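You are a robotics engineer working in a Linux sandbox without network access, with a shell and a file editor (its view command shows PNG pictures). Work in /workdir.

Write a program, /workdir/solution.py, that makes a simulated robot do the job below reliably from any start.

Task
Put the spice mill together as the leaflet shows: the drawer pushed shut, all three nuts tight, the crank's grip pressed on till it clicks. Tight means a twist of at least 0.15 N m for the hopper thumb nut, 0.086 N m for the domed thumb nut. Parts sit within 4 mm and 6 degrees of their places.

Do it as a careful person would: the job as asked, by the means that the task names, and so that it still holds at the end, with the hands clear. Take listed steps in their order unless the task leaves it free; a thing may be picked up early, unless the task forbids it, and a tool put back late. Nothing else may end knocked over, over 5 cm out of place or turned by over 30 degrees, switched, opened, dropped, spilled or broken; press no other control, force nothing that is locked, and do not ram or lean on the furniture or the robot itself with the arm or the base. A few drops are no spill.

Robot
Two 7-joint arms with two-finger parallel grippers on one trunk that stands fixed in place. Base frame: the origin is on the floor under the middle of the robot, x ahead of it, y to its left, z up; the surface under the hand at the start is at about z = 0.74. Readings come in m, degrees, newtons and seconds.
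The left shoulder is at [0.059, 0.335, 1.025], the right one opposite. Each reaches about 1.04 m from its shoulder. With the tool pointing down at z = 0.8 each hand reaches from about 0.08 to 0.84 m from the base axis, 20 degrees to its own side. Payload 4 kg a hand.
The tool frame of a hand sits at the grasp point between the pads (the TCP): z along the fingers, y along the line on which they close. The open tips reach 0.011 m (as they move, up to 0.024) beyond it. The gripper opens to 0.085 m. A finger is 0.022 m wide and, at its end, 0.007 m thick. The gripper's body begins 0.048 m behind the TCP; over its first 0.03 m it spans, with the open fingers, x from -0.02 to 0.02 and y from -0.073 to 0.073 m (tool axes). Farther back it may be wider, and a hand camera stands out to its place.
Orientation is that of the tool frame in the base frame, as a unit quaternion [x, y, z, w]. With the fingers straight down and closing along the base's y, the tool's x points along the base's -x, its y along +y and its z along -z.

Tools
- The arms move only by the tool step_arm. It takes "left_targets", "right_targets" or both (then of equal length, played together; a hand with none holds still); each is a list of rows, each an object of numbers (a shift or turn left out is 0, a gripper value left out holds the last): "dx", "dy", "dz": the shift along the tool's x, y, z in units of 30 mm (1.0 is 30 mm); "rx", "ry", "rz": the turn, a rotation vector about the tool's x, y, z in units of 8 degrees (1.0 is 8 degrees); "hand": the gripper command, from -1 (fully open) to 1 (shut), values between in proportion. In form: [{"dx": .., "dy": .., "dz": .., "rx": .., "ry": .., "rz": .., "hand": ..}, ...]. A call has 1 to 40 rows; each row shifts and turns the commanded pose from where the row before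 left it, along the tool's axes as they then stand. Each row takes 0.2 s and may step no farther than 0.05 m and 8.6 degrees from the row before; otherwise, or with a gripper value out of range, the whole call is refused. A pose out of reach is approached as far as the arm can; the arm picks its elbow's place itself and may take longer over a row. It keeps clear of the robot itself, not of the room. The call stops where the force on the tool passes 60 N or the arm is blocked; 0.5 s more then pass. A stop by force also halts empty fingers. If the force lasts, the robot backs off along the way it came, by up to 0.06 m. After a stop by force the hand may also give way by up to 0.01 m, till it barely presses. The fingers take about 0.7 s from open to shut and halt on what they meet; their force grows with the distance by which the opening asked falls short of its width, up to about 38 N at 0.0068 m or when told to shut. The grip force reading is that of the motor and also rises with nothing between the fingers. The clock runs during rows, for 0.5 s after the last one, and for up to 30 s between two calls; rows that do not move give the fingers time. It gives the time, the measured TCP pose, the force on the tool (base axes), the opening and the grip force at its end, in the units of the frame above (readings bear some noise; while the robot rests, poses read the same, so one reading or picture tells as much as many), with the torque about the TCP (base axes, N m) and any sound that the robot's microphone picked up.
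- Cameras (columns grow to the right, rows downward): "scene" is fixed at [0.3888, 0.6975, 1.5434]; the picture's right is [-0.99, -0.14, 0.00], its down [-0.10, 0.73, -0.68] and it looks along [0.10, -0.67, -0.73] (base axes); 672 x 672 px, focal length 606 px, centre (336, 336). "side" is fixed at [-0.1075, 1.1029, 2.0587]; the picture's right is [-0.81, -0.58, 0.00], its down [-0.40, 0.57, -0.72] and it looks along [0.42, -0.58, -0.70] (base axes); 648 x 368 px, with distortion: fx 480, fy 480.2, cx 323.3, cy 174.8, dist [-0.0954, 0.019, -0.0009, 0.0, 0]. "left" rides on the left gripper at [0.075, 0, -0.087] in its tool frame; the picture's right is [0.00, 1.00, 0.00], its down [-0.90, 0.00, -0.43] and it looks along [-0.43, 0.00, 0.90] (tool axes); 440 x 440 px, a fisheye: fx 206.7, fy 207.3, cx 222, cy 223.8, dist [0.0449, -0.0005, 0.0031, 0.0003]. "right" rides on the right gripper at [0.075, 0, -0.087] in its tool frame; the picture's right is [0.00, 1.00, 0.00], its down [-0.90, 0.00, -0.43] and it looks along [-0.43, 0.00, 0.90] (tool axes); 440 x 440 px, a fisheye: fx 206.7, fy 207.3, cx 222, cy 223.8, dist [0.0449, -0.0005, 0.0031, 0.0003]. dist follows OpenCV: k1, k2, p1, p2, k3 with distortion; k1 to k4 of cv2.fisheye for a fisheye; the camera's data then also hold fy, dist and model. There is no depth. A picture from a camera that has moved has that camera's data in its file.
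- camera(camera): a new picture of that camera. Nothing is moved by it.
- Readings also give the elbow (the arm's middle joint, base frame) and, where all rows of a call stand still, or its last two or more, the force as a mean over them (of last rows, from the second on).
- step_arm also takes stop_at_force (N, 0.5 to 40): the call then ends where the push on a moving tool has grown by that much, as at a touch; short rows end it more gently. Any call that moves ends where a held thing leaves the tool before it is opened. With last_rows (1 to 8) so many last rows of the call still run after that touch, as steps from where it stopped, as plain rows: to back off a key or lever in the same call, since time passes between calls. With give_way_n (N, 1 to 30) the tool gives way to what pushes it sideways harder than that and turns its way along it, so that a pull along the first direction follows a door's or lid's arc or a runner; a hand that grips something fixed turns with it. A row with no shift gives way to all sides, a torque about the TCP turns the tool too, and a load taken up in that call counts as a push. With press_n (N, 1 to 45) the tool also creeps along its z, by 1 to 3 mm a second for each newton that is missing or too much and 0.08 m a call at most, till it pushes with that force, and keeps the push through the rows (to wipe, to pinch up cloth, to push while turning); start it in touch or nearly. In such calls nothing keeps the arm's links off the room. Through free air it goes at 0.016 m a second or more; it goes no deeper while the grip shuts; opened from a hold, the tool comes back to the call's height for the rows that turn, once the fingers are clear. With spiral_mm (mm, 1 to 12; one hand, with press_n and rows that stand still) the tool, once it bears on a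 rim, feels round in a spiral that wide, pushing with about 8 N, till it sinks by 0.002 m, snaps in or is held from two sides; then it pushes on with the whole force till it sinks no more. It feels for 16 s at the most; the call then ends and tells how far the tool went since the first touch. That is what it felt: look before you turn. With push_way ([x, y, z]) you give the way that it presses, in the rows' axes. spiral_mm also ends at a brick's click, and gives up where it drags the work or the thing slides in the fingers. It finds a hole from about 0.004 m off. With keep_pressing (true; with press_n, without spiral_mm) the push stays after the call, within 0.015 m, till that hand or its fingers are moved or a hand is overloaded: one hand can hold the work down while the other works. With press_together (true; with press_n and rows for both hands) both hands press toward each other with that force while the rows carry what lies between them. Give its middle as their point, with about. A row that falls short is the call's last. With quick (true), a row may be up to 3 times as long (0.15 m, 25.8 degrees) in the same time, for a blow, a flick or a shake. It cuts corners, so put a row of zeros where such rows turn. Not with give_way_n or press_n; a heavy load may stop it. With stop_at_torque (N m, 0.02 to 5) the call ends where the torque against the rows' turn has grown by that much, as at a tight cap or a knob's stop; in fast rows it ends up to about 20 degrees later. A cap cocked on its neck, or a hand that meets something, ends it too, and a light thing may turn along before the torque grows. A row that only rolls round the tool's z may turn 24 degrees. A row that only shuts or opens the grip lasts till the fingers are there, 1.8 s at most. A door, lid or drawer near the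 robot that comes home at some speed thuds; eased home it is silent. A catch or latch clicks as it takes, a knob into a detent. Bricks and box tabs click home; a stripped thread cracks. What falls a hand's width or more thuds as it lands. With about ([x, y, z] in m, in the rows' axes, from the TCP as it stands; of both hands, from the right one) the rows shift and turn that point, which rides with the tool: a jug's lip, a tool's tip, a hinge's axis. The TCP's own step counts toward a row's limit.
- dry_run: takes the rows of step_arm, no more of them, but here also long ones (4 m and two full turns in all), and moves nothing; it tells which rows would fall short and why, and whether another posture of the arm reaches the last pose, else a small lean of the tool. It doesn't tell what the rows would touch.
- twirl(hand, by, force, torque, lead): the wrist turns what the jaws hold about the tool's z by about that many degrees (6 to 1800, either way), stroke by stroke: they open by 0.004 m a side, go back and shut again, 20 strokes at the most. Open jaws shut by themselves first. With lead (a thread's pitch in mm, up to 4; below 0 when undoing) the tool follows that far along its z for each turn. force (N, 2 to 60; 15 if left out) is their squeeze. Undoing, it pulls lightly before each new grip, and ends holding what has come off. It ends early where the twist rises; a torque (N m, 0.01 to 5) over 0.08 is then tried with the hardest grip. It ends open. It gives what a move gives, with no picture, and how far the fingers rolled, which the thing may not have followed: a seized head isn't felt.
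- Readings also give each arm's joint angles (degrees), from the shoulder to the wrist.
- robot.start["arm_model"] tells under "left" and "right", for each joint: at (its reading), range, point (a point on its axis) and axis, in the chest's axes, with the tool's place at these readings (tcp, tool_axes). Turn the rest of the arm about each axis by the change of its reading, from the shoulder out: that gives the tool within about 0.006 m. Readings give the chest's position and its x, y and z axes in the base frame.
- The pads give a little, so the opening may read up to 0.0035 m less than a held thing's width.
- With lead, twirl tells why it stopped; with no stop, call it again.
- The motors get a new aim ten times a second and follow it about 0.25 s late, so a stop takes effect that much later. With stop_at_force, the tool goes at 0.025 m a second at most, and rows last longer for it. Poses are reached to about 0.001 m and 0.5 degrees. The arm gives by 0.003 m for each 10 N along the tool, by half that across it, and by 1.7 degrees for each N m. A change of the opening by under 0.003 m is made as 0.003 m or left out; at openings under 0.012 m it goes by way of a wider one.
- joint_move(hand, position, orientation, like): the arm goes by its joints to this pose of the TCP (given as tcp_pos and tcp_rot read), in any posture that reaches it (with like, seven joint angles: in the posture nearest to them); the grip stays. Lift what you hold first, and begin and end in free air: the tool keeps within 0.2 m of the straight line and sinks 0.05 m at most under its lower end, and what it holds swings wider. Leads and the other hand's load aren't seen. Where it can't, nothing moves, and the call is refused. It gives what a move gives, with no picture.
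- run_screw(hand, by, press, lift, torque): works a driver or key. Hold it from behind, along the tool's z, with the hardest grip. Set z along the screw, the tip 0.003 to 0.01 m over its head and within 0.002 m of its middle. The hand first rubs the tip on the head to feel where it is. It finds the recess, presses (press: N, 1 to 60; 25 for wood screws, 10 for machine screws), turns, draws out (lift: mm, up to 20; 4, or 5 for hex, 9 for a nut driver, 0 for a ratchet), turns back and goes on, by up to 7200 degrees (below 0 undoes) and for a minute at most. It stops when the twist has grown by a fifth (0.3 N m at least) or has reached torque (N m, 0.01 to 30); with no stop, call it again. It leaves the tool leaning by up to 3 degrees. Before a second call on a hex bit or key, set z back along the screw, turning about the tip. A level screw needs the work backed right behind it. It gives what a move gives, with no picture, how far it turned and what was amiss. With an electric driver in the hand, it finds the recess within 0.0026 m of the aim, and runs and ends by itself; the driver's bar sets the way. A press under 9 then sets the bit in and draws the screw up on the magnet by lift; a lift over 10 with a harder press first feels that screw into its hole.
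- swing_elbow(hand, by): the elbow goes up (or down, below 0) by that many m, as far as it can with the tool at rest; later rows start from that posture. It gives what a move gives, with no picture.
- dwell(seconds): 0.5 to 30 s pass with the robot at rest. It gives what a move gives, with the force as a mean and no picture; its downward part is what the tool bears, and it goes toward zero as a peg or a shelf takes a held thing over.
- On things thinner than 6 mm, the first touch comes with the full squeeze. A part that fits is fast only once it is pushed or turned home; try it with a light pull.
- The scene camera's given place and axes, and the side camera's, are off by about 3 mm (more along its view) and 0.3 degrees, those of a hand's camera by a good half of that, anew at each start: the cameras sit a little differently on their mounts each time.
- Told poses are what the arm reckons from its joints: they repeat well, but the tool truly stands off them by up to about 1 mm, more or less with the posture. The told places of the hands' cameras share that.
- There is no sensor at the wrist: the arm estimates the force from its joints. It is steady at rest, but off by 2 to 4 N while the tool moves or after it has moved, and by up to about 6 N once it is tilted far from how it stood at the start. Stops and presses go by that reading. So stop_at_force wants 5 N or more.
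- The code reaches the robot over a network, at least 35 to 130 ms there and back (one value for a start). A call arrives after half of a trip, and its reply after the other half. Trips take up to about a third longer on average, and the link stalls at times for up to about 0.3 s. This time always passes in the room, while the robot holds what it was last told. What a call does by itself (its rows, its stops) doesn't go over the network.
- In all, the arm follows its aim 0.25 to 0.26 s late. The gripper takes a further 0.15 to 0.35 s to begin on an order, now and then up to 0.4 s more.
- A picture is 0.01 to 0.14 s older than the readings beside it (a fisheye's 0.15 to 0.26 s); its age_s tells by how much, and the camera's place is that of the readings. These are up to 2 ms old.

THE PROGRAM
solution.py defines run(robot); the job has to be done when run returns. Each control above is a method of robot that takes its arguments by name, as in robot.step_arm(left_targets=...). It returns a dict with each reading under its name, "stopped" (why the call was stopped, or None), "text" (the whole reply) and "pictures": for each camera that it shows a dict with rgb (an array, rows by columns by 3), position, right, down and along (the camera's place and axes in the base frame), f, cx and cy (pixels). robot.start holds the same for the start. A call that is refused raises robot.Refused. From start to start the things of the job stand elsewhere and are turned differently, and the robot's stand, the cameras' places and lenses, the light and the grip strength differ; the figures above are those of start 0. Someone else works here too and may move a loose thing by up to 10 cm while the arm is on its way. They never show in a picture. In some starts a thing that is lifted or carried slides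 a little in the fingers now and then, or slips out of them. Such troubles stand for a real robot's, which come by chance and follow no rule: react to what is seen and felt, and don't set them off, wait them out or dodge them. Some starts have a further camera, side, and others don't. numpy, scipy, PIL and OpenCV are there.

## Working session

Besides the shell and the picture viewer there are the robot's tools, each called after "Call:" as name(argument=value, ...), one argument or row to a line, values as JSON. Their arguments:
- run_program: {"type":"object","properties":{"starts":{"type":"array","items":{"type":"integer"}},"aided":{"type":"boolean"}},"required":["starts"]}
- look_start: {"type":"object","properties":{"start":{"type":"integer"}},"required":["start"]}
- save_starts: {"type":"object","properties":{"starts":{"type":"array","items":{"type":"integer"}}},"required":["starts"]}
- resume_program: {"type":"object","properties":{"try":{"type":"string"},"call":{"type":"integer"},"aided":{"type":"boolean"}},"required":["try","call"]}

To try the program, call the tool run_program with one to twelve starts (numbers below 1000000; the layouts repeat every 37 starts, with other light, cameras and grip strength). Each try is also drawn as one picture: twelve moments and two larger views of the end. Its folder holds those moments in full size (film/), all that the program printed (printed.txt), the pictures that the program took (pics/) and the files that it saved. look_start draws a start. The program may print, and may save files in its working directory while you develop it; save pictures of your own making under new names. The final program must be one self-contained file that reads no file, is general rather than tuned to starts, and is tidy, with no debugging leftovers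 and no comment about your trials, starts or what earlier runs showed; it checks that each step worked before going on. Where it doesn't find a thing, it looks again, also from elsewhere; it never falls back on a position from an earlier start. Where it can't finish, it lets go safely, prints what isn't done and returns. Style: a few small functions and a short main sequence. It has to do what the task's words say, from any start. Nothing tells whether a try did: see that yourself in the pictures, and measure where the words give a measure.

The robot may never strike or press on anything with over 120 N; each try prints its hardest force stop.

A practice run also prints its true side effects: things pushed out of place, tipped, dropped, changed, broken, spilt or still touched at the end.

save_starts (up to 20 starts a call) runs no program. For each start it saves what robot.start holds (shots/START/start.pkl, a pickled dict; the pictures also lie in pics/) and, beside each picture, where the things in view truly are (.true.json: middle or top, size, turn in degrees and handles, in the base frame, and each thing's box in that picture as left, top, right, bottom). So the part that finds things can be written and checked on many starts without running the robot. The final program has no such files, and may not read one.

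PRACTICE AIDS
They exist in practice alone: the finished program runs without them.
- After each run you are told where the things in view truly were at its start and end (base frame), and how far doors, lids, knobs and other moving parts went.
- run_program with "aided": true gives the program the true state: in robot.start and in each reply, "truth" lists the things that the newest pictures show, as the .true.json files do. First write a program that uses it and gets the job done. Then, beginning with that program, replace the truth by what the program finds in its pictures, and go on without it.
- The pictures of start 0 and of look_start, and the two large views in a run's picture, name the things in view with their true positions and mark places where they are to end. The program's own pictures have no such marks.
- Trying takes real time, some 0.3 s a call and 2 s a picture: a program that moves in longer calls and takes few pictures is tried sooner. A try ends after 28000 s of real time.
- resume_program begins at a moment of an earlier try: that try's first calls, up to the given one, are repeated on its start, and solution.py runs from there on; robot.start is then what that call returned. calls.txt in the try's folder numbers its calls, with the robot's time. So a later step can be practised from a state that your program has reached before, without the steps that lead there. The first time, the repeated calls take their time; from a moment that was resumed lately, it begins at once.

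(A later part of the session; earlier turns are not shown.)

```bash
cd /workdir; cat src/c_vision.py src/e_bench.py
```

```text
# ---------------------------------------------------------------- pictures

OPPONENT = np.array([[1, 1, 1], [2.4, -2.4, 0], [1.2, 1.2, -2.4]], np.float32).T / 3


class View:
    """A picture of a hand's fisheye camera, with the pose of that camera and of the hand."""

    def __init__(self, picture, pose, tool, opening):
        self.tool = tool
        self.place(pose)
        self.focal, self.centre = np.array([picture["f"], picture["fy"]]), np.array([picture["cx"], picture["cy"]])
        self.bend = np.append(picture["dist"][::-1], 1.0)
        self.rgb = cv2.GaussianBlur(picture["rgb"].astype(np.float32), (0, 0), 0.5)
        self.image = self.rgb @ OPPONENT
        self.free = np.zeros(self.rgb.shape[:2], np.uint8)
        self.free[4:-4, 4:-4] = 1
        self.free &= cv2.circle(np.zeros_like(self.free), tuple(self.centre.astype(int)), 240, 1, -1)
        for corners in box_corners(hand_boxes(opening)[:7]).astype(float):
            frame = (corners[:, None] + np.linspace(0, 1, 5)[:, None, None, None] * (corners - corners[:, None]))
            cv2.fillConvexPoly(self.free, cv2.convexHull(self.project(apply(tool, frame.reshape(-1, 3))).astype(np.int32)), 0)

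    def place(self, pose):
        self.eye, self.from_base = pose[:3, 3], inv(pose)

    def project(self, points):
        local = apply(self.from_base, points)
        radius = np.hypot(local[..., :1], local[..., 1:2]) + 1e-9
        angle = np.minimum(np.arctan2(radius, local[..., 2:]), 1.6)
        return self.centre + self.focal * local[..., :2] / radius * angle * np.polyval(self.bend, angle ** 2)

    def shows(self, pixels):
        index = np.clip(np.rint(pixels).astype(int), 0, np.array(self.free.shape[::-1]) - 1)
        return self.free[index[..., 1], index[..., 0]] > 0

    def sample(self, image, pixels):
        pixels = pixels.astype(np.float32)
        return cv2.remap(image, pixels[..., 0], pixels[..., 1], cv2.INTER_CUBIC, borderMode=cv2.BORDER_REPLICATE)

    def edges(self, shape, pose, others=()):
        """The edge points of a shape, in its own frame, that this picture should show."""
        edges = shape.outline(apply(inv(pose), self.eye))
        points = apply(pose, edges[:, 0])
        seen = self.shows(self.project(points))
        for other, place in others:
            if seen.any():
                seen[seen] = ~other.hides(apply(inv(place), points[seen]), apply(inv(place), self.eye))
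        return edges[seen]

    def probe(self, edges, pose, reach):
        """For each edge point: its pixel, its normal, and the offset and contrast of the nearest edge across it."""
        pixels = self.project(apply(pose, edges[:, 0]))
        along = unit(self.project(apply(pose, edges[:, 0] + 0.1 * edges[:, 1])) - pixels)
        normal = along @ [[0, 1], [-1, 0]]
        offsets = np.arange(-reach - 1, reach + 1.1, 0.5)
        line = pixels[:, None] + offsets[:, None] * normal[:, None]
        before, middle, after = (self.sample(self.image, line + k * along[:, None]) for k in (-1, 0, 1))
        level = middle[:, 1:-1, 0] + 25
        across = np.linalg.norm((before + middle + after)[:, 2:] - (before + middle + after)[:, :-2], axis=2) / 3
        slope = across / level
        left, peak, right = across[:, :-2], across[:, 1:-1], across[:, 2:]
        contrast = (slope - np.linalg.norm(after - before, axis=2)[:, 1:-1] / 2 / level)[:, 1:-1]
        merit = np.sqrt(np.clip(contrast, 0, 0.15)) * np.exp(-(offsets[2:-2] / reach) ** 2)
        merit *= (peak >= left) & (peak > right)
        best = np.arange(len(edges)), merit.argmax(1)
        fine = 0.25 * (left - right)[best] / np.minimum((left + right - 2 * peak)[best], -1e-6)
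        return pixels, normal, offsets[2:-2][best[1]] + np.clip(fine, -0.5, 0.5), contrast[best] * (merit[best] > 0)


def nudged(pose, step):
    """The pose shifted, and turned about its own origin, by a step given in the base frame."""
    moved = turn(step[3:], 1) @ pose
    moved[:3, 3] = pose[:3, 3] + step[:3]
    return moved


def fit(shape, pose, views, slack, others=(), reaches=(5, 4, 3, 2, 2, 1.5), axes=np.eye(3)):
    """Draws a shape onto the edges in the views; slack is how far it may shift along and turn about the axes."""
    frame = np.kron(np.eye(2), axes)
    prior, total = frame @ np.diag(1 / np.square(slack)) @ frame.T, np.zeros(6)
    for count, reach in enumerate(reaches):
        if count % 3 == 0:
            outlines = [(view, view.edges(shape, pose, others)) for view in views]
        rows, gaps, weights = [np.zeros((0, 6))], [[]], [[]]
        for view, edges in outlines:
            if len(edges):
                pixels, normal, offset, contrast = view.probe(edges, pose, reach)
                points = apply(pose, edges[:, 0])
                pull = np.sum((view.project(points + 0.1 * np.eye(3)[:, None]) - pixels) * normal, 2).T / 0.1
                rows.append(np.hstack([pull, np.radians(np.cross(points - pose[:3, 3], pull))]))
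                gaps.append(offset)
                weights.append(np.clip(contrast / 0.06 - 0.15, 0, 1))
        rows, gaps, weights, step = np.vstack(rows), np.concatenate(gaps), np.concatenate(weights), np.zeros(6)
        for width in (reach, reach / 2, reach / 3, reach / 3):
            trust = weights / (1 + ((gaps - rows @ step) / width) ** 2) ** 2 / width ** 2 / 4
            step = np.linalg.solve(rows.T * trust @ rows + prior, rows.T * trust @ gaps - prior @ total)
        pose, total = nudged(pose, step), total + step
    return pose


def support(shape, pose, views, others=()):
    """The share of the shape's edges that the views show, and the number of edge points tested."""
    found = [[]]
    for view in views:
        edges = view.edges(shape, pose, others)
        if len(edges):
            _, _, offset, contrast = view.probe(edges, pose, 1.5)
            found.append(np.clip(contrast / 0.05 - 0.15, 0, 1) * np.exp(-(offset / 1.1) ** 2))
    found = np.concatenate(found)
    return found.sum() / (len(found) + 5), len(found)


# ---------------------------------------------------------------- what stands where

@functools.lru_cache(8)
def cloud(placed):
    points = np.concatenate([np.zeros((1, 3))] + [apply(np.reshape(pose, (4, 4)), shape.skin) for shape, pose in placed])
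    return points, cKDTree(points, balanced_tree=False)


class Bench:
    """What is known of the things on the table."""

    def __init__(self):
        self.things = make_things()
        self.board, self.case = self.things["board"], self.things["case"]

    def standing(self, *without):
        return [thing for thing in self.things.values() if thing.pose is not None and thing not in without]

    def put(self, thing, pose):
        """Notes the pose of a thing, and of all that is mounted on it."""
        thing.pose = pose
        for part in self.things.values() if thing is self.case else ():
            if part.seat is not None:
                part.pose = None if pose is None else pose @ part.seat

    def ground(self, points, rim=0):
        if self.board.pose is None:
            return np.full(np.shape(points)[:-1], BOARD_TOP)
        local = apply(inv(self.board.pose), points)[..., :2]
        return np.where(np.all(np.abs(local) < np.array([165, 300]) + rim, -1), BOARD_TOP, TABLE_TOP)

    def resting(self, thing, pose):
        """The pose lowered or raised till the thing touches the board or the table."""
        points = apply(pose, thing.shape.edges[:, 0])
        return shift(z=np.max(self.ground(points, -1.5) - points[:, 2])) @ pose

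    def obstacles(self, *without):
        return cloud(tuple((thing.shape, tuple(thing.pose.ravel())) for thing in self.standing(*without)))

    def clearance(self, tool, opening, held=None, in_hand=None, without=()):
        """How near the hand and its load come to anything, up to 40 mm."""
        points, tree = self.obstacles(held, *without)
        boxes, local = hand_boxes(opening), apply(inv(tool), points)
        local[:, 1] = np.abs(local[:, 1])
        near = local[np.all((local > boxes[:, 0].min(0) - 40) & (local < boxes[:, 1].max(0) + 40), 1), None]
        gap = np.sqrt(np.square(np.maximum(np.maximum(boxes[:, 0] - near, near - boxes[:, 1]), 0)).sum(2).min(initial=1600))
        outer = apply(tool, box_corners(boxes).reshape(-1, 3))
        if held:
            load = apply(tool @ in_hand, held.shape.skin[::len(held.shape.skin) // 500 + 1])
            gap, outer = min(gap, tree.query(load, distance_upper_bound=40)[0].min()), np.concatenate([outer, load])
        return min(gap, np.min(outer[:, 2] - self.ground(outer)))

    def hiders(self, thing, pose):
        return [(other.shape, other.pose) for other in self.standing(thing, self.board, self.things["leaflet"])
                if np.linalg.norm(other.pose[:3, 3] - pose[:3, 3]) < 220]
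```

```bash
cd /workdir; cat src/d_arm.py; cat tools/harness.py; cat b; cat tools/build.py
```

```text
# ---------------------------------------------------------------- the arms

CRUISE = 980.0
EASY_POSTURE = np.array([10.0, 35, -20, 90, 15, 60, 0])


class Trouble(Exception):
    """A step went wrong, so that it has to be tried afresh."""


class Chain:
    """The joints of one arm, to tell beforehand what it reaches."""

    def __init__(self, start, name):
        model, chest = start["arm_model"][name], np.array(start["chest axes"]).T
        origin = 1000 * np.array(start["chest position"])
        self.rest, self.limits = np.array(model["at"]), np.array(model["range"])
        self.points = 1000 * np.array(model["point"]) @ chest.T + origin
        self.axes = unit(np.array(model["axis"])) @ chest.T
        self.tool = shift(*(1000 * chest @ model["tcp"] + origin))
        self.tool[:3, :3] = Rotation.from_matrix(chest @ np.array(model["tool_axes"]).T).as_matrix()

    def forward(self, joints):
        pose, points, axes = np.eye(4), [], []
        turns = Rotation.from_rotvec(self.axes * np.radians(joints - self.rest)[:, None]).as_matrix()
        for point, axis, rotation in zip(self.points, self.axes, turns):
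            points.append(apply(pose, point))
            axes.append(pose[:3, :3] @ axis)
            pose[:3, 3] += pose[:3, :3] @ (point - rotation @ point)
            pose[:3, :3] = pose[:3, :3] @ rotation
        return pose @ self.tool, np.array(points), np.array(axes)

    def solve(self, goal):
        """Joint angles with the elbow up that reach goal, or None."""
        if not 260 < np.linalg.norm(apply(goal, -310 * Z) - self.points[1]) < 725:
            return None
        joints = EASY_POSTURE.copy()
        for _ in range(50):
            pose, points, axes = self.forward(joints)
            error = np.r_[goal[:3, 3] - pose[:3, 3], 5 * rotvec(goal @ inv(pose)), 0.2 * (EASY_POSTURE[2] - joints[2])]
            slopes = np.vstack([np.radians(np.cross(axes, pose[:3, 3] - points)).T, 5 * axes.T, 0.2 * np.eye(7)[2]])
            step = np.linalg.solve(slopes.T @ slopes + 0.003 * np.eye(7), slopes.T @ error)
            joints += step * min(1, 25 / (np.abs(step).max() + 1e-9))
            joints[6] = wrap(joints[6])
            joints[:6] = np.clip(joints[:6], self.limits[:6, 0] + 4, self.limits[:6, 1] - 4)
            if np.abs(step).max() < 0.05:
                break
        return joints if np.linalg.norm(error[:6]) < 2 and abs(joints[6]) < 165 else None


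def lean_and_yaw(tool):
    """Splits a hand's orientation into its lean from straight down (a rotation vector) and its yaw."""
    swing = unit(np.cross(-Z, tool[:3, 2])) * (180 - tilt_of(tool))
    return np.r_[swing, heading(-(turn(swing, -1) @ tool)[:3, 0])]


def at_height(pose, height):
    return shift(z=height - pose[2, 3]) @ pose


def between(start, goal, pace):
    """The poses of a straight move from start to goal, pace mm apart."""
    step = np.r_[goal[:3, 3] - start[:3, 3], rotvec(goal @ inv(start))]
    count = int(max(np.linalg.norm(step[:3]) / pace, np.linalg.norm(step[3:]) / min(8.2, pace))) + 1
    return [nudged(start, step * (k + 1) / count) for k in range(count)]


class Arm:
    def __init__(self, robot, name, bench):
        self.robot, self.name, self.bench = robot, name, bench
        self.chain, self.side = Chain(robot.start, name), 1 if name == "left" else -1
        self.mount, self.held, self.in_hand = CAMERA_MOUNT, None, None
        self.read(robot.start)
        self.aim = self.pose

    def read(self, reply):
        self.reply, self.stopped = reply, reply["stopped"]
        self.pose = shift(*1000 * np.array(reply[self.name + "_tcp_pos"]))
        self.pose[:3, :3] = Rotation.from_quat(reply[self.name + "_tcp_rot"]).as_matrix()
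        self.opening, self.joints = 1000 * reply[self.name + "_grip_width"], reply[self.name + "_joint angles"]

    def rows(self, poses):
        steps = [inv(a) @ b for a, b in zip([self.aim, *poses], poses)]
        rows = [dict(zip(("dx", "dy", "dz", "rx", "ry", "rz"), np.r_[s[:3, 3] / 30, rotvec(s) / 8].tolist())) for s in steps]
        return {self.name + "_targets": rows}

    def follow(self, poses, **options):
        """Moves through the poses; tells whether the hand got to the last one without a stop."""
        for first in range(0, len(poses), 40):
            self.read(self.robot.step_arm(**self.rows(poses[first:first + 40]), **options))
            yielded = self.stopped or "press_n" in options or "give_way_n" in options
            self.aim = self.pose if yielded else poses[first:first + 40][-1]
            self.check_load()
            if self.stopped:
                return False
        return True

    def line(self, goal, pace=25, **options):
        return self.follow(between(self.aim, goal, pace), **options)

    def rise(self, height, pace=25, **options):
        return self.line(shift(z=height) @ self.aim, pace, **options)

    def settle(self, goal, like=None):
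        """Goes to goal by the joints, which is more exact than a straight move."""
        self.read(self.robot.joint_move(hand=self.name, position=(goal[:3, 3] / 1000).tolist(),
                                        orientation=Rotation.from_matrix(goal[:3, :3]).as_quat().tolist(),
                                        like=list(map(float, self.joints if like is None else like))))
        self.aim = self.pose if self.stopped else goal
        self.check_load()
        if self.stopped:
            raise Trouble(f"the {self.name} hand was stopped: {self.stopped}")

    def set_fingers(self, opening):
        self.read(self.robot.step_arm(**{self.name + "_targets": [{"hand": float(np.clip(1 - 2 * opening / FULL_OPENING, -1, 1))}]}))

    def check_load(self):
        if self.held and (self.opening < 1.5 or re.search("left the|slipped out", self.stopped or "")):
            lost, self.held = self.held, None
            lost.pose = None
            raise Trouble(f"the {lost.name} slipped out of the fingers")

    def look(self):
        time.sleep(0.4)  # a picture is older than its readings, so the hand has to be at rest for a moment
        picture, tool = self.robot.camera(camera=self.name)["pictures"][self.name], np.eye(4)
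        tool[:3, :3] = Rotation.from_matrix(np.stack([picture[k] for k in ("right", "down", "along")], 1)).as_matrix()
        tool = tool @ inv(CAMERA_MOUNT)
        tool[:3, 3] = self.pose[:3, 3]
        return View(picture, tool @ self.mount, tool, self.opening)

    def calibrate(self, views):
        """Learns how the camera sits on its mount from where the open pads show in the views."""
        offsets = []
        for view in views:
            free, view.free = view.free, np.ones_like(view.free)
            offsets.append((inv(view.tool) @ fit(OPEN_PADS, view.tool, [view], [3, 3, 3, 0.01, 0.01, 0.01]))[:3, 3])
            view.free = free
        self.mount = shift(*-np.median(offsets, 0)) @ self.mount
        for view in views:
            view.place(view.tool @ self.mount)

    def clearance(self, tool):
        return self.bench.clearance(tool, self.opening, self.held, self.in_hand)

    def route(self, goal, winding, margin):
        """Poses from here to goal, raised wherever the hand or its load would come too near something."""
        start, end = lean_and_yaw(self.aim), lean_and_yaw(goal)
        end[3] = start[3] + winding + wrap(end[3] - start[3] - winding)
        way, swing = goal[:3, 3] - self.aim[:3, 3], end - start
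        count = int(max(np.linalg.norm(way) / 22, (np.linalg.norm(swing[:3]) + abs(swing[3])) / 8)) + 1
        poses, heights = [], []
        for share in np.linspace(0, 1, count + 1):
            angles = start + share * swing
            poses.append(shift(*self.aim[:3, 3] + share * way) @ turn(angles[:3], 1) @ turn(Z, angles[3]) @ DOWN)
            clear = (h for h in range(0, 300, 8) if self.clearance(shift(z=h) @ poses[-1]) >= margin)
            heights.append(poses[-1][2, 3] + (next(clear, 300) if 0 < share < 1 else 0))
        heights = np.minimum(np.maximum.accumulate(heights), np.maximum.accumulate(heights[::-1])[::-1])
        path = [self.aim]
        for pose, height in zip(poses[1:], heights[1:]):
            pose, climb = at_height(pose, height), height - path[-1][2, 3]
            if abs(climb) > abs(way[2]) / count + 1:
                corner = at_height(path[-1], height) if climb > 0 else at_height(pose, path[-1][2, 3])
                path += between(path[-1], corner, 25)
            path += between(path[-1], pose, 25)
        return path[1:]

    def in_reach(self, path):
        sparse = path[::-1][::len(path) // 40 + 1][::-1]
        return "fall short" not in self.robot.dry_run(**self.rows(sparse))["text"]

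    def go(self, goal, margin=20):
        """Takes the hand to goal, clear of everything; by the joints, high up, if the posture has to change."""
        joints = self.chain.solve(goal)
        if joints is None:
            raise Trouble(f"the {self.name} hand does not reach where it is needed")
        path = self.route(goal, self.side * (self.joints[6] - joints[6]), margin)
        if not self.in_reach(path):
            height = max(CRUISE, *(pose[2, 3] for pose in path))
            self.line(at_height(self.aim, height))
            self.settle(at_height(goal, height), joints)
            path = between(self.aim, goal, 25)
        if not self.follow(path) or np.linalg.norm(self.pose[:3, 3] - goal[:3, 3]) > 12:
            self.aim = self.pose
            raise Trouble(f"the {self.name} hand did not get to its goal: {self.stopped}")
        self.settle(goal)


# ================================================================ practice harness
import sys, pickle, base64, time, traceback
np.set_printoptions(precision=1, suppress=True, linewidth=200)
NAMES = {'case': 'mill case', 'drawer': 'mill drawer', 'ring': 'grinding ring', 'spindle': 'mill spindle', 'hopper': 'hopper',
         'crank': 'mill crank', 'first nut': 'hopper thumb nut', 'second nut': 'hopper thumb nut', 'domed nut': 'domed thumb nut',
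         'grip': 'crank grip', 'board': 'grey work board', 'leaflet': 'leaflet'}
class Proxy:
    def __init__(s, robot):
        s._r, s.n, s.start, s.Refused, s.t = robot, 0, dict(robot.start), robot.Refused, 0
        s.truth = robot.start.get('truth'); s.calls = open('calllog.txt', 'w', buffering=1)
    def __getattr__(s, k):
        f = getattr(s._r, k)
        def call(**kw):
            s.n += 1
            try: r = f(**kw)
            except s.Refused as e:
                s.calls.write(f'{s.n} {k} REFUSED {e}\n'); raise
            s.t = r.get('time', s.t); s.last = r
            if r.get('truth'): s.truth = r['truth']
            h = kw.get('hand') or kw.get('camera') or ('left' if 'left_targets' in kw else 'right')
            o = {a: (len(b) if isinstance(b, list) and a.endswith('targets') else b) for a, b in kw.items() if a not in ('position', 'orientation', 'like')}
            if k == 'dry_run': s.calls.write(f'{s.n} dry {r["text"][:200]!r}\n')
            elif h + '_tcp_pos' in r:
                s.calls.write(f'{s.n} {s.t} {k} {o} p={np.array(r[h+"_tcp_pos"])*1000} w={r[h+"_grip_width"]*1000:.1f} F={r[h+"_ft_force"]} T={r[h+"_wrist_torque"]} j={np.round(r[h+"_joint angles"]).astype(int)} {r["stopped"] or ""} {[(a, r[a]) for a in r if not a.startswith(("left_", "right_", "chest", "text", "pictures", "truth", "time", "stopped", "left j", "right j"))] or ""}\n')
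            return r
        return call
_look = Arm.look
VIEWS = []
def look(self):
    v = _look(self); p = self.robot.last['pictures'][self.name]; v.n = self.robot.n
    ok, jpg = cv2.imencode('.png', p['rgb'])
    pickle.dump(dict(pic={k: x for k, x in p.items() if k != 'rgb'}, png=jpg, tool=v.tool, mount=self.mount, opening=self.opening, hand=self.name,
                     poses={k: t.pose for k, t in self.bench.things.items()}, held=self.held and self.held.name, in_hand=self.in_hand, truth=self.robot.last.get('truth')),
                open(f'v{v.n:04d}.pkl', 'wb'))
    return v
Arm.look = look
def P(pose):
    return 'None' if pose is None else f'{pose[:3,3]} yaw {heading(pose[:3,0]):.1f} tilt {tilt_of(pose):.1f}' + (f' to {heading(pose[:3,2]):.0f}' if tilt_of(pose) > 0.3 else '')
def say(*a): print(f'[{ROBOT.n} {ROBOT.t:.0f}s]', *a, flush=True)
def ckpt(bench, arms, tag):
    d = dict(n=ROBOT.n, start={k: ROBOT.start[k] for k in ('arm_model', 'chest axes', 'chest position')},
             things={k: {a: b for a, b in vars(t).items() if a in ('pose', 'seat')} for k, t in bench.things.items()},
             arms={a.name: dict(aim=a.aim, mount=a.mount, held=a.held and a.held.name, in_hand=a.in_hand) for a in arms})
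    pickle.dump(d, open(f'ck_{tag}.pkl', 'wb')); say('checkpoint', tag)
def truth_list():
    return [t for t in ROBOT.truth or [] if abs(t['centre'][1]) < 0.48]
def show_truth(bench, cam='scene', only=None):
    ROBOT.camera(camera=cam); T = truth_list()
    for k, t in bench.things.items():
        if t.pose is not None and k not in ('board', 'leaflet') and (only or k == 'case' or t.seat is not None):
            c = apply(t.pose, t.middle); m = [x for x in T if x['name'] == NAMES[k]]
            if m:
                x = min(m, key=lambda x: np.linalg.norm(np.array(x['centre']) * 1000 - c))
                print('    truth', k, np.array(x['centre']) * 1000, x['yaw'], x['tilt'], 'belief-truth', c - np.array(x['centre']) * 1000)
def seed_from_truth(bench):
    T = truth_list()
    for k, t in bench.things.items():
        m = [x for x in T if x['name'] == NAMES[k]]; m = m[1:] if k == 'second nut' else m
        if not m: print('no truth for', k); continue
        x = m[0]; c = np.array(x['centre']) * 1000
        if k == 'board': t.pose = shift(c[0], c[1], 740) @ turn(Z, x['yaw'] + 90)
        elif k == 'leaflet': t.pose = shift(c[0], c[1], 740) @ turn(Z, x['yaw'] + 90) @ shift(-96) @ turn(Y, 36)
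        else: t.pose = shift(*c) @ turn(Z, x['yaw']) @ turn(X, x['tilt']) @ shift(*-t.middle)
def begin(robot):
    global ROBOT
    sys.stdout = open('log.txt', 'w', buffering=1)
    ROBOT = Proxy(robot); bench = Bench()
    d = CKPT and pickle.loads(base64.b64decode(CKPT))
    if d: ROBOT.start.update(d['start']); ROBOT.n = d['n']
    arms = [Arm(ROBOT, n, bench) for n in ('left', 'right')]
    if d:
        for k, v in d['things'].items(): vars(bench.things[k]).update(v)
        for a in arms:
            vars(a).update(d['arms'][a.name]); a.held = a.held and bench.things[a.held]
    return bench, arms
#!/bin/bash
cd /workdir; cat exp/common.py exp/$1.py > /tmp/tail.py; python3 tools/build.py /tmp/tail.py $2
"""usage: build.py [tail.py] [ckpt.pkl]  -> writes solution.py"""
import sys,glob,base64
src=''.join(open(f).read() for f in sorted(glob.glob('/workdir/src/?_*.py')))
if len(sys.argv)>1:
    src+=open('/workdir/tools/harness.py').read()
    src+='\nCKPT=%r\n'%(base64.b64encode(open(sys.argv[2],'rb').read()) if len(sys.argv)>2 else None)
    src+=open(sys.argv[1]).read()
open('/workdir/solution.py','w').write(src); compile(src,'s','exec'); print(len(src.splitlines()),'lines')
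```

```bash
cd /workdir; cat exp/common.py exp/e10.py exp/e11.py exp/e12.py exp/e13.py; cat tools/dev.py tools/show.py tools/truth.py
```

```text
def holds(thing):
    spins = range(0, 360, 15) if thing.period == 0 or thing.name == "case" else (0, 180)
    return [shift(side * thing.offset[0], thing.offset[1], thing.tips + tip_reach(thing.width)) @ turn(Z, spin) @ DOWN
            for spin in spins for side in ((1, -1) if thing.offset[0] else (1,))]
def refine(bench, thing, views, z=0.3, reaches=(6, 5, 4, 3, 2, 2, 1.5)):
    old = thing.pose
    pose = fit(thing.shape, thing.pose, views, [4, 4, z, .01, .01, 3 if thing.period else .01], bench.hiders(thing, thing.pose), reaches)
    bench.put(thing, pose)
    say('refine', thing.name, P(pose), 'moved', pose[:3, 3] - old[:3, 3], 'support %.2f %d' % support(thing.shape, pose, views, bench.hiders(thing, pose)))
def refit(arm, v, slack=(1, .3, .3, .3, 1, .3)):
    thing = arm.held; old = arm.in_hand
    pose = fit(thing.shape, v.tool @ old, [v], slack, arm.bench.hiders(thing, v.tool), (3, 2, 2, 1.5), v.tool[:3, :3])
    arm.in_hand = inv(v.tool) @ pose; thing.pose = pose
    say('in hand', thing.name, arm.in_hand[:3, 3] - old[:3, 3], rotvec(arm.in_hand @ inv(old)), 'support %.2f %d' % support(thing.shape, pose, [v]))
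def park(arm):
    arm.go(shift(330, 430 * arm.side, 1000) @ turn(Z, -150 + 20 * arm.side) @ DOWN, 30)
def choose(arm, thing, goal, cands=None, extra=0):
    best = None
    for h in cands or holds(thing):
        js = [arm.chain.solve(p @ h) for p in (thing.pose, goal)]
        if any(j is None for j in js): continue
        c = min(arm.bench.clearance(p @ h, thing.width + 14, without=(thing, arm.bench.case)) for p in (shift(z=10) @ thing.pose, shift(z=10) @ goal))
        score = min(c, 10) - 0.02 * max(abs(j[6]) for j in js)
        if best is None or score > best[0]: best = score, h, c, js
    say('choose', thing.name, best and (round(best[2], 1), [j.round() for j in best[3]]))
    return best[1]
def pick(arm, thing, hold):
    bench = arm.bench
    arm.set_fingers(thing.width + 14)
    arm.go(shift(z=50) @ thing.pose @ hold)
    refine(bench, thing, [arm.look()])
    arm.line(shift(z=20) @ thing.pose @ hold)
    refine(bench, thing, [arm.look()])
    goal = thing.pose @ hold
    arm.line(goal, 5, stop_at_force=6); arm.settle(goal); arm.set_fingers(0)
    say('gripped', arm.opening, arm.reply[arm.name + '_gripper_force'])
    arm.held, arm.in_hand = thing, inv(arm.pose) @ thing.pose
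    arm.in_hand[1, 3] = inv(hold)[1, 3]
    arm.rise(12, 4)
    refit(arm, arm.look())
def release(arm, seat=None):
    thing = arm.held; thing.pose = arm.pose @ arm.in_hand; arm.held = None; thing.seat = seat
    arm.set_fingers(thing.width + 10)
def force(arm): return arm.reply[arm.name + '_ft_force']
def rel(arm): return P(inv(arm.bench.case.pose) @ arm.pose @ arm.in_hand)
def lower(arm, seat, start, tag, below=2):
    bench, thing = arm.bench, arm.held; case = bench.case
    at = lambda dz: case.pose @ shift(z=dz) @ seat @ inv(arm.in_hand)
    arm.go(at(start + 5), 10)
    v = arm.look(); refit(arm, v); refine(bench, case, [v], .01)
    arm.settle(at(start + 2))
    v = arm.look(); refit(arm, v); refine(bench, case, [v], .01)
    arm.settle(at(start + 2)); say('above', rel(arm), force(arm))
    ckpt(bench, ARMS, tag + '_above')
    arm.line(at(-below), 3, stop_at_force=5); say('down', rel(arm), force(arm), arm.stopped)
    v = arm.look(); refit(arm, v); refine(bench, case, [v], .01); say('seen', rel(arm))
def txt(a): 
    return {k: v for k, v in a.reply.items() if not any(w in k for w in ('left', 'right', 'chest', 'text', 'pictures', 'truth'))}, a.reply[a.name + '_wrist_torque'], force(a)
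def tr(name, near, cam='right'):
    ROBOT.camera(camera=cam); m = [x for x in truth_list() if x['name'] == NAMES[name]]
    if not m: return None
    x = min(m, key=lambda x: np.linalg.norm(np.array(x['centre']) * 1000 - near[:3, 3])); return x['centre'], x['yaw'], x['tilt']
def best_pair(a, t, seats, want=0):
    def cost(o):
        js = [a.chain.solve(p @ o[1]) for p in (t.pose, a.bench.case.pose @ o[0])]
        return 1e9 if any(j is None for j in js) else abs(js[0][6]) + 3 * abs(js[1][6] - want)
    return min([(s, h) for s in seats for h in holds(t)[::1 if t.period else 2]], key=cost)
def zrel(a): return (inv(a.bench.case.pose) @ a.pose @ a.in_hand)[2, 3]
def side_hold(t, lean, k, bite): return shift(z=t.waist) @ turn(Y, -lean) @ turn(Z, k) @ DOWN @ shift(z=bite - tip_reach(t.width))
def zrel(a): return (inv(a.bench.case.pose) @ a.pose @ a.in_hand)[2, 3]
def run(robot):
    global ARMS
    bench, arms = begin(robot); L, R = ARMS = arms; T = bench.things; case = bench.case; d = T['drawer']
    try:
        a = R; sp = T['spindle']
        c = T['crank']; seat, h = best_pair(a, c, [shift(z=DECK + CRANK_SEAT)])
        a.set_fingers(18)
        hr = h.copy(); hr[:3, 3] = 0
        pinch = lambda yaw: shift(*sp.pose[:3, 3] - case.pose[:3, 3]) @ case.pose @ shift(z=64 + 24.2) @ turn(Z, yaw) @ hr
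        a.go(shift(z=25) @ pinch(0)); v = a.look(); refine(bench, case, [v], .01); refine(bench, sp, [v], .01, (3, 2, 2, 1.5))
        a.line(pinch(0), 5, stop_at_force=6)
        for yaw in (0, 45, 22):
            a.line(pinch(yaw)); a.set_fingers(0); a.follow([a.aim] * 3); say('pinch', yaw, a.opening, tr('spindle', case.pose))
            if a.opening < 7.9: break
            a.set_fingers(18)
        a.line(pinch(0)); a.set_fingers(18); say(tr('spindle', case.pose)); a.rise(25)
        sp.pose = shift(*sp.pose[:3, 3] - case.pose[:3, 3]) @ case.pose
        v = a.look(); refine(bench, case, [v], .01); refine(bench, sp, [v], .01, (3, 2, 2, 1.5)); sp.seat = inv(case.pose) @ sp.pose; say('spindle seat', sp.seat[:3, 3])
        seat = shift(*sp.seat[:2, 3], DECK + CRANK_SEAT)
        pick(a, c, h)
        at = lambda dz, dx=0, dy=0, yaw=0: case.pose @ shift(dx, dy, dz) @ seat @ turn(Z, yaw) @ inv(a.in_hand)
        a.go(at(28), 10); v = a.look(); refit(a, v); refine(bench, case, [v], .01); a.settle(at(26))
        for dx, dy in [(0, 0), (0.8, 0), (0, -0.8), (-.6, .6), (0, 0)]:
            a.settle(at(14, dx, dy)); a.line(at(-1, dx, dy), 2, stop_at_force=5); say('down', dx, dy, rel(a))
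            for k in range(4):
                if zrel(a) < 131: break
                base = a.aim
                a.follow([base @ shift(1.2 * np.cos(u) * min(1, u), 1.2 * np.sin(u) * min(1, u)) @ turn(Z, 3 * np.sin(u * 1.5)) for u in np.arange(1, 13) * np.pi / 3] + [base], press_n=3); say('   wobble', rel(a), force(a), tr('spindle', case.pose))
        release(a, seat); a.rise(50)
        v = a.look(); refine(bench, case, [v], .01); refine(bench, c, [v], 1); say(P(inv(case.pose) @ c.pose)); show_truth(bench); ckpt(bench, arms, 'crank')
        t = T['domed nut']; t.pose = shift(*t.pose[:3, 3])
        seat, h = best_pair(a, t, [seat @ shift(z=12) @ turn(Z, k) for k in range(0, 360, 30)], -45)
        pick(a, t, h)
        a.go(at(18), 10)
        for k in range(2):
            v = a.look(); refit(a, v); refine(bench, case, [v], .01); a.settle(at(14))
        a.line(at(0), 2, stop_at_force=5); say('down', rel(a), force(a), a.stopped)
        a.follow([a.aim] * 4, press_n=4); say('press', rel(a), txt(a), a.joints)
        a.follow([a.aim @ turn(Z, 10 * (i + 1)) for i in range(6)], press_n=4); say('turn', rel(a), txt(a), a.joints)
        release(a, inv(case.pose) @ a.pose @ a.in_hand); a.rise(50); v = a.look(); show_truth(bench)
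        c.pose = max((c.pose @ turn(Z, k) for k in range(0, 360, 4)), key=lambda p: support(c.shape, p, [v])[0]); refine(bench, c, [v], 1); c.seat = inv(case.pose) @ c.pose
        ckpt(bench, arms, 'dome_on')
    except Exception: traceback.print_exc(file=sys.stdout)
def run(robot):
    global ARMS
    bench, arms = begin(robot); L, R = ARMS = arms; T = bench.things; case = bench.case; d = T['drawer']
    try:
        c, t = T['crank'], T['domed nut']
        cage = lambda lean, k: c.pose @ shift(CRANK_PIN, 0, 0) @ turn(Y, lean) @ turn(Z, k) @ DOWN @ shift(z=8 - tip_reach(22))
        goal = min([cage(lean, k) for lean in (60,) for k in (0, 180) if R.chain.solve(cage(lean, k)) is not None], key=lambda p: p[2, 0])
        R.set_fingers(40); R.go(goal @ shift(z=-35)); v = R.look(); R.line(goal, 6, stop_at_force=6); R.set_fingers(22); R.look()
        L.set_fingers(38)
        tops = [case.pose @ shift(*t.seat[:3, 3]) @ turn(Z, k) @ shift(z=3 + tip_reach(24)) @ DOWN for k in range(0, 360, 15)]
        top = min(tops, key=lambda p: abs(wrap(heading(p[:3, 0]) - 45 - heading(c.pose[:3, 0]))))
        say(L.chain.solve(top))
        L.go(shift(z=30) @ top); v = L.look(); refine(bench, case, [v], .01); refine(bench, t, [v], .3)
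        top[:2, 3] = t.pose[:2, 3]
        L.line(top, 5, stop_at_force=6); L.settle(top); ckpt(bench, arms, 'both')
        for by, tq in [(1800, 0.15), (720, 0.15), (180, 0.45)]:
            L.read(ROBOT.twirl(hand='left', by=by, lead=1.0, force=15, torque=tq)); L.aim = L.pose; say('twirl', P(L.pose), txt(L), L.opening, L.joints)
            show_truth(bench, 'left')
        L.rise(50); R.set_fingers(40); R.line(R.aim @ shift(z=-35)); show_truth(bench); park(L)
        g = T['grip']; a = R; a.set_fingers(60)
        a.go(shift(470, -131, 830) @ turn(Z, -130) @ DOWN); v = a.look()
        cands = [bench.resting(g, shift(470, -131, 0) @ turn(Z, k) @ turn(Y, 78) @ shift(*-g.middle)) for k in range(0, 360, 20)]
        cands = [fit(g.shape, p, [v], [4, 4, .3, .01, .01, 10]) for p in cands]
        g.pose = max(cands, key=lambda p: support(g.shape, p, [v])[0]); say(P(g.pose), support(g.shape, g.pose, [v]))
        ckpt(bench, arms, 'dome')
    except Exception: traceback.print_exc(file=sys.stdout)
def run(robot):
    global ARMS
    bench, arms = begin(robot); L, R = ARMS = arms; T = bench.things; case = bench.case; d = T['drawer']
    try:
        g = T['grip']; a = R; c, t = T['crank'], T['domed nut']
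        best = None
        for lean in (30, 40, 50):
            for k in (0, 180):
                h = side_hold(g, lean, k, 6)
                for hd in range(0, 360, 30):
                    dest = shift(420, -170 + 0 * hd, 752) @ shift(60, -60) @ turn(Z, hd)
                    js = [a.chain.solve(p @ h) for p in (g.pose, dest)]
                    if any(j is None for j in js): continue
                    cl = [bench.clearance(p @ h, w, without=(g,)) for p in (g.pose, dest) for w in (g.width, g.width + 14)]
                    s = min(cl) - 0.01 * sum(abs(j[6]) + abs(j[4]) for j in js)
                    if best is None or s > best[0]: best = s, lean, k, hd, h, dest, cl, js
        say(best[:4], best[6:]); h, dest = best[4:6]
        a.set_fingers(g.width + 14); a.go(shift(z=35) @ g.pose @ h); v = a.look()
        g.pose = fit(g.shape, g.pose, [v], [4, 4, .3, .01, .01, 10]); say(P(g.pose), support(g.shape, g.pose, [v]))
        a.line(g.pose @ h, 5, stop_at_force=6); a.settle(g.pose @ h); a.set_fingers(0); say('gripped', a.opening)
        a.held, a.in_hand = g, inv(h); a.rise(15, 5); refit(a, a.look(), (1, .3, 1, .3, 4, .3))
        a.go(shift(z=12) @ dest @ inv(a.in_hand), 10); refit(a, a.look(), (1, .3, 1, .3, 4, .3))
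        a.line(shift(z=-1) @ dest @ inv(a.in_hand), 3, stop_at_force=5); say(P(a.pose @ a.in_hand), a.stopped); release(a); a.line(a.aim @ shift(z=-30)); say(tr('grip', dest))
        g.pose = shift(*g.pose[:2, 3], 752)
        cage = c.pose @ shift(CRANK_PIN, 0, 0) @ turn(Y, 60) @ DOWN @ shift(z=8 - tip_reach(22))
        goal = min([cage, cage @ turn(Z, 180)], key=lambda p: p[2, 0])
        R.set_fingers(40); R.go(goal @ shift(z=-35)); R.line(goal, 6, stop_at_force=6); R.set_fingers(22)
        L.set_fingers(38)
        top = shift(530, -19.5, 898.5 - 5 + 3 + tip_reach(24)) @ turn(Z, 150) @ DOWN; say(L.chain.solve(top))
        L.go(shift(z=30) @ top); L.line(top, 5, stop_at_force=6); L.settle(top)
        for by, tq in [(720, 0.15), (180, 0.45)]:
            L.read(ROBOT.twirl(hand='left', by=by, lead=1.0, force=15, torque=tq)); L.aim = L.pose; say('twirl', P(L.pose), txt(L), L.opening, L.joints)
            show_truth(bench, 'left')
        L.rise(50); R.set_fingers(40); R.line(R.aim @ shift(z=-35)); show_truth(bench); park(L)
        seat, h = best_pair(a, g, [c.seat @ shift(CRANK_PIN, 0, 6) @ turn(Z, k) for k in range(0, 360, 30)])
        pick(a, g, h)
        at = lambda dz: c.pose @ inv(c.seat) @ seat @ shift(z=dz) @ inv(a.in_hand)
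        a.go(at(24), 10)
        for k in range(2):
            v = a.look(); refit(a, v); refine(bench, c, [v], .5); a.settle(at(17))
        ckpt(bench, arms, 'grip_above')
        hz = lambda: (inv(c.pose) @ a.pose @ a.in_hand)[:3, 3]
        a.line(at(-1), 2, stop_at_force=5); say('down', hz(), force(a), a.stopped)
        for f in (6, 10, 15, 20, 25, 30):
            a.follow([a.aim] * 5, press_n=f); say('press', f, hz(), txt(a), tr('grip', c.pose), tr('crank', c.pose))
            if 'click' in a.reply['text']: say(a.reply['text'][-300:]); break
        release(a, seat); a.rise(50); a.look(); show_truth(bench)
    except Exception: traceback.print_exc(file=sys.stdout)
def run(robot):
    global ARMS
    bench, arms = begin(robot); L, R = ARMS = arms; T = bench.things; case = bench.case; d = T['drawer']
    try:
        g = T['grip']; a = R; c = T['crank']
        hz = lambda: (inv(c.pose) @ a.pose @ a.in_hand)[:3, 3]
        def gap():
            ROBOT.camera(camera='right'); t = {x['name']: x for x in truth_list()}; k, q = t['mill crank'], t['crank grip']
            return q['centre'][2], k['centre'][2], k['tilt'], round(q['centre'][2] * 1000 - 18 - (k['centre'][2] * 1000 - 4 - 43 * np.sin(np.radians(k['tilt']))), 1)
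        for k in range(13):
            a.rise(-2, 1); say('down', hz(), txt(a), gap(), [l for l in a.reply['text'].split('\n') if not l.startswith(('left', 'right', 'chest', 'time', 'truth'))][:3])
        for k in range(7):
            a.rise(3, 1); say('up', hz(), txt(a), gap())
    except Exception: traceback.print_exc(file=sys.stdout)
import sys,pickle,glob,os,time,json
sys.path.insert(0,'/workdir/tools')
from mont import mont
from truth import things
for f in sorted(glob.glob('/workdir/src/?_*.py')): exec(compile(open(f).read(),f,'exec'))
np.set_printoptions(precision=2,suppress=True,linewidth=200)
def rundir(run): return run if run.startswith('/') else sorted(glob.glob(f'/workdir/runs/*{run}*'))[-1]
def vload(run,n,mount=None):
    d=pickle.load(open(n if isinstance(n,str) else f'{rundir(run)}/v{n:04d}.pkl','rb')); p=dict(d['pic'],rgb=cv2.imdecode(d['png'],1))
    v=View(p,d['tool']@(d['mount'] if mount is None else mount),d['tool'],d['opening']); v.raw=p['rgb']; v.d=d; return v
def vlist(run): return [int(os.path.basename(f)[1:5]) for f in sorted(glob.glob(rundir(run)+'/v0*.pkl')+glob.glob(rundir(run)+'/v1*.pkl'))]
def overlay(v,items,half=None,size=480,gamma=0.7,centre=None,label=None):
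    pts=[v.project(apply(p,v.edges(s,p,[(s2,p2) for s2,p2 in items if p2 is not p])[:,0])) for s,p in items]
    a=np.vstack(pts+[np.zeros((0,2))]); c=((a.min(0)+a.max(0))/2 if len(a) else np.array([220,220])) if centre is None else np.array(centre)
    half=half or ((a.max(0)-a.min(0)).max()/2+6 if len(a) else 220); z=size/2/half
    M=np.array([[-z,0,size/2+z*c[0]],[0,-z,size/2+z*c[1]]])
    im=cv2.warpAffine((255*(v.raw[:,:,::-1]/255.)**gamma).astype(np.uint8),M,(size,size),flags=cv2.INTER_CUBIC)
    for u in a@M[:,:2].T+M[:,2]: cv2.circle(im,(int(round(u[0]*8)),int(round(u[1]*8))),7,(0,0,255),-1,cv2.LINE_AA,3)
    if label is not None: cv2.putText(im,str(label),(4,16),0,0.5,(0,255,255),1)
    return im
def save(I,cols=3,out='/tmp/a.png'): mont(I,out=out,z=1,cols=cols,flip=False)
def rect(v,T,ur,vr,z=5,grid=10,gamma=0.6):
    a=np.arange(ur[0],ur[1],1/z); b=np.arange(vr[1],vr[0],-1/z)
    uv=v.project(apply(T,np.stack(np.broadcast_arrays(a[None],b[:,None],0),-1))).astype(np.float32)
    im=cv2.remap(v.raw[:,:,::-1].copy(),uv[...,0],uv[...,1],cv2.INTER_CUBIC)
    im=(255*(im/255.)**gamma).astype(np.uint8); g=im.copy()
    for x in np.arange(np.ceil(ur[0]/grid),ur[1]/grid):
        i=int(round((x*grid-ur[0])*z)); cv2.line(g,(i,0),(i,len(b)),(255,255,0),1); cv2.putText(im,str(int(x*grid)),(i-8,10),0,0.35,(0,0,255),1)
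    for x in np.arange(np.ceil(vr[0]/grid),vr[1]/grid):
        i=int(round((vr[1]-x*grid)*z)); cv2.line(g,(0,i),(len(a),i),(255,255,0),1); cv2.putText(im,str(int(x*grid)),(0,i+3),0,0.35,(0,0,255),1)
    return cv2.addWeighted(im,0.85,g,0.15,0)
def facing(v,p):
    d=v.eye-p; return shift(*p)@turn(Z,heading(d)+90)@turn(X,90)
def P(pose):
    return 'None' if pose is None else f'{pose[:3,3]} yaw {heading(pose[:3,0]):.1f} tilt {tilt_of(pose):.1f}' + (f' to {heading(pose[:3,2]):.0f}' if tilt_of(pose) > 0.3 else '')
import sys; sys.path.insert(0,'/workdir/tools')
from dev import *
# show.py run names n1 n2 ... : overlays believed poses (from the next view's record) on the views
run,names=sys.argv[1],sys.argv[2].split(','); T=make_things(); I=[]; L=vlist(run)
for n in map(int,sys.argv[3:]):
    v=vload(run,n); nx=[m for m in L if m>n]; d=pickle.load(open(f'{rundir(run)}/v{nx[0]:04d}.pkl','rb')) if nx and not os.environ.get('SAME') else v.d
    items=[]
    for k in names:
        k={'nut1':'first nut','nut2':'second nut','dome':'domed nut'}.get(k,k)
        if k not in T: continue
        p=v.tool@(d['in_hand'] if d['held']==k else v.d['in_hand']) if v.d['held']==k else d['poses'][k]
        if p is not None: items.append((T[k].shape,p))
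    H=os.environ.get('HALF'); I.append(overlay(v,items,size=int(os.environ.get('SIZE',520)),label=n,half=H and float(H)))
save(I,cols=min(int(os.environ.get('COLS',3)),len(I)))
import json,pickle
def things(s):
    d={}
    for c in ['scene','left','right','side']:
        try: L=json.load(open(f'/workdir/shots/{s}/pics/000_{c}.true.json'))['things']
        except FileNotFoundError: continue
        for t in L: d[(t['name'],tuple(t['centre']))]=t
    return list(d.values())
```

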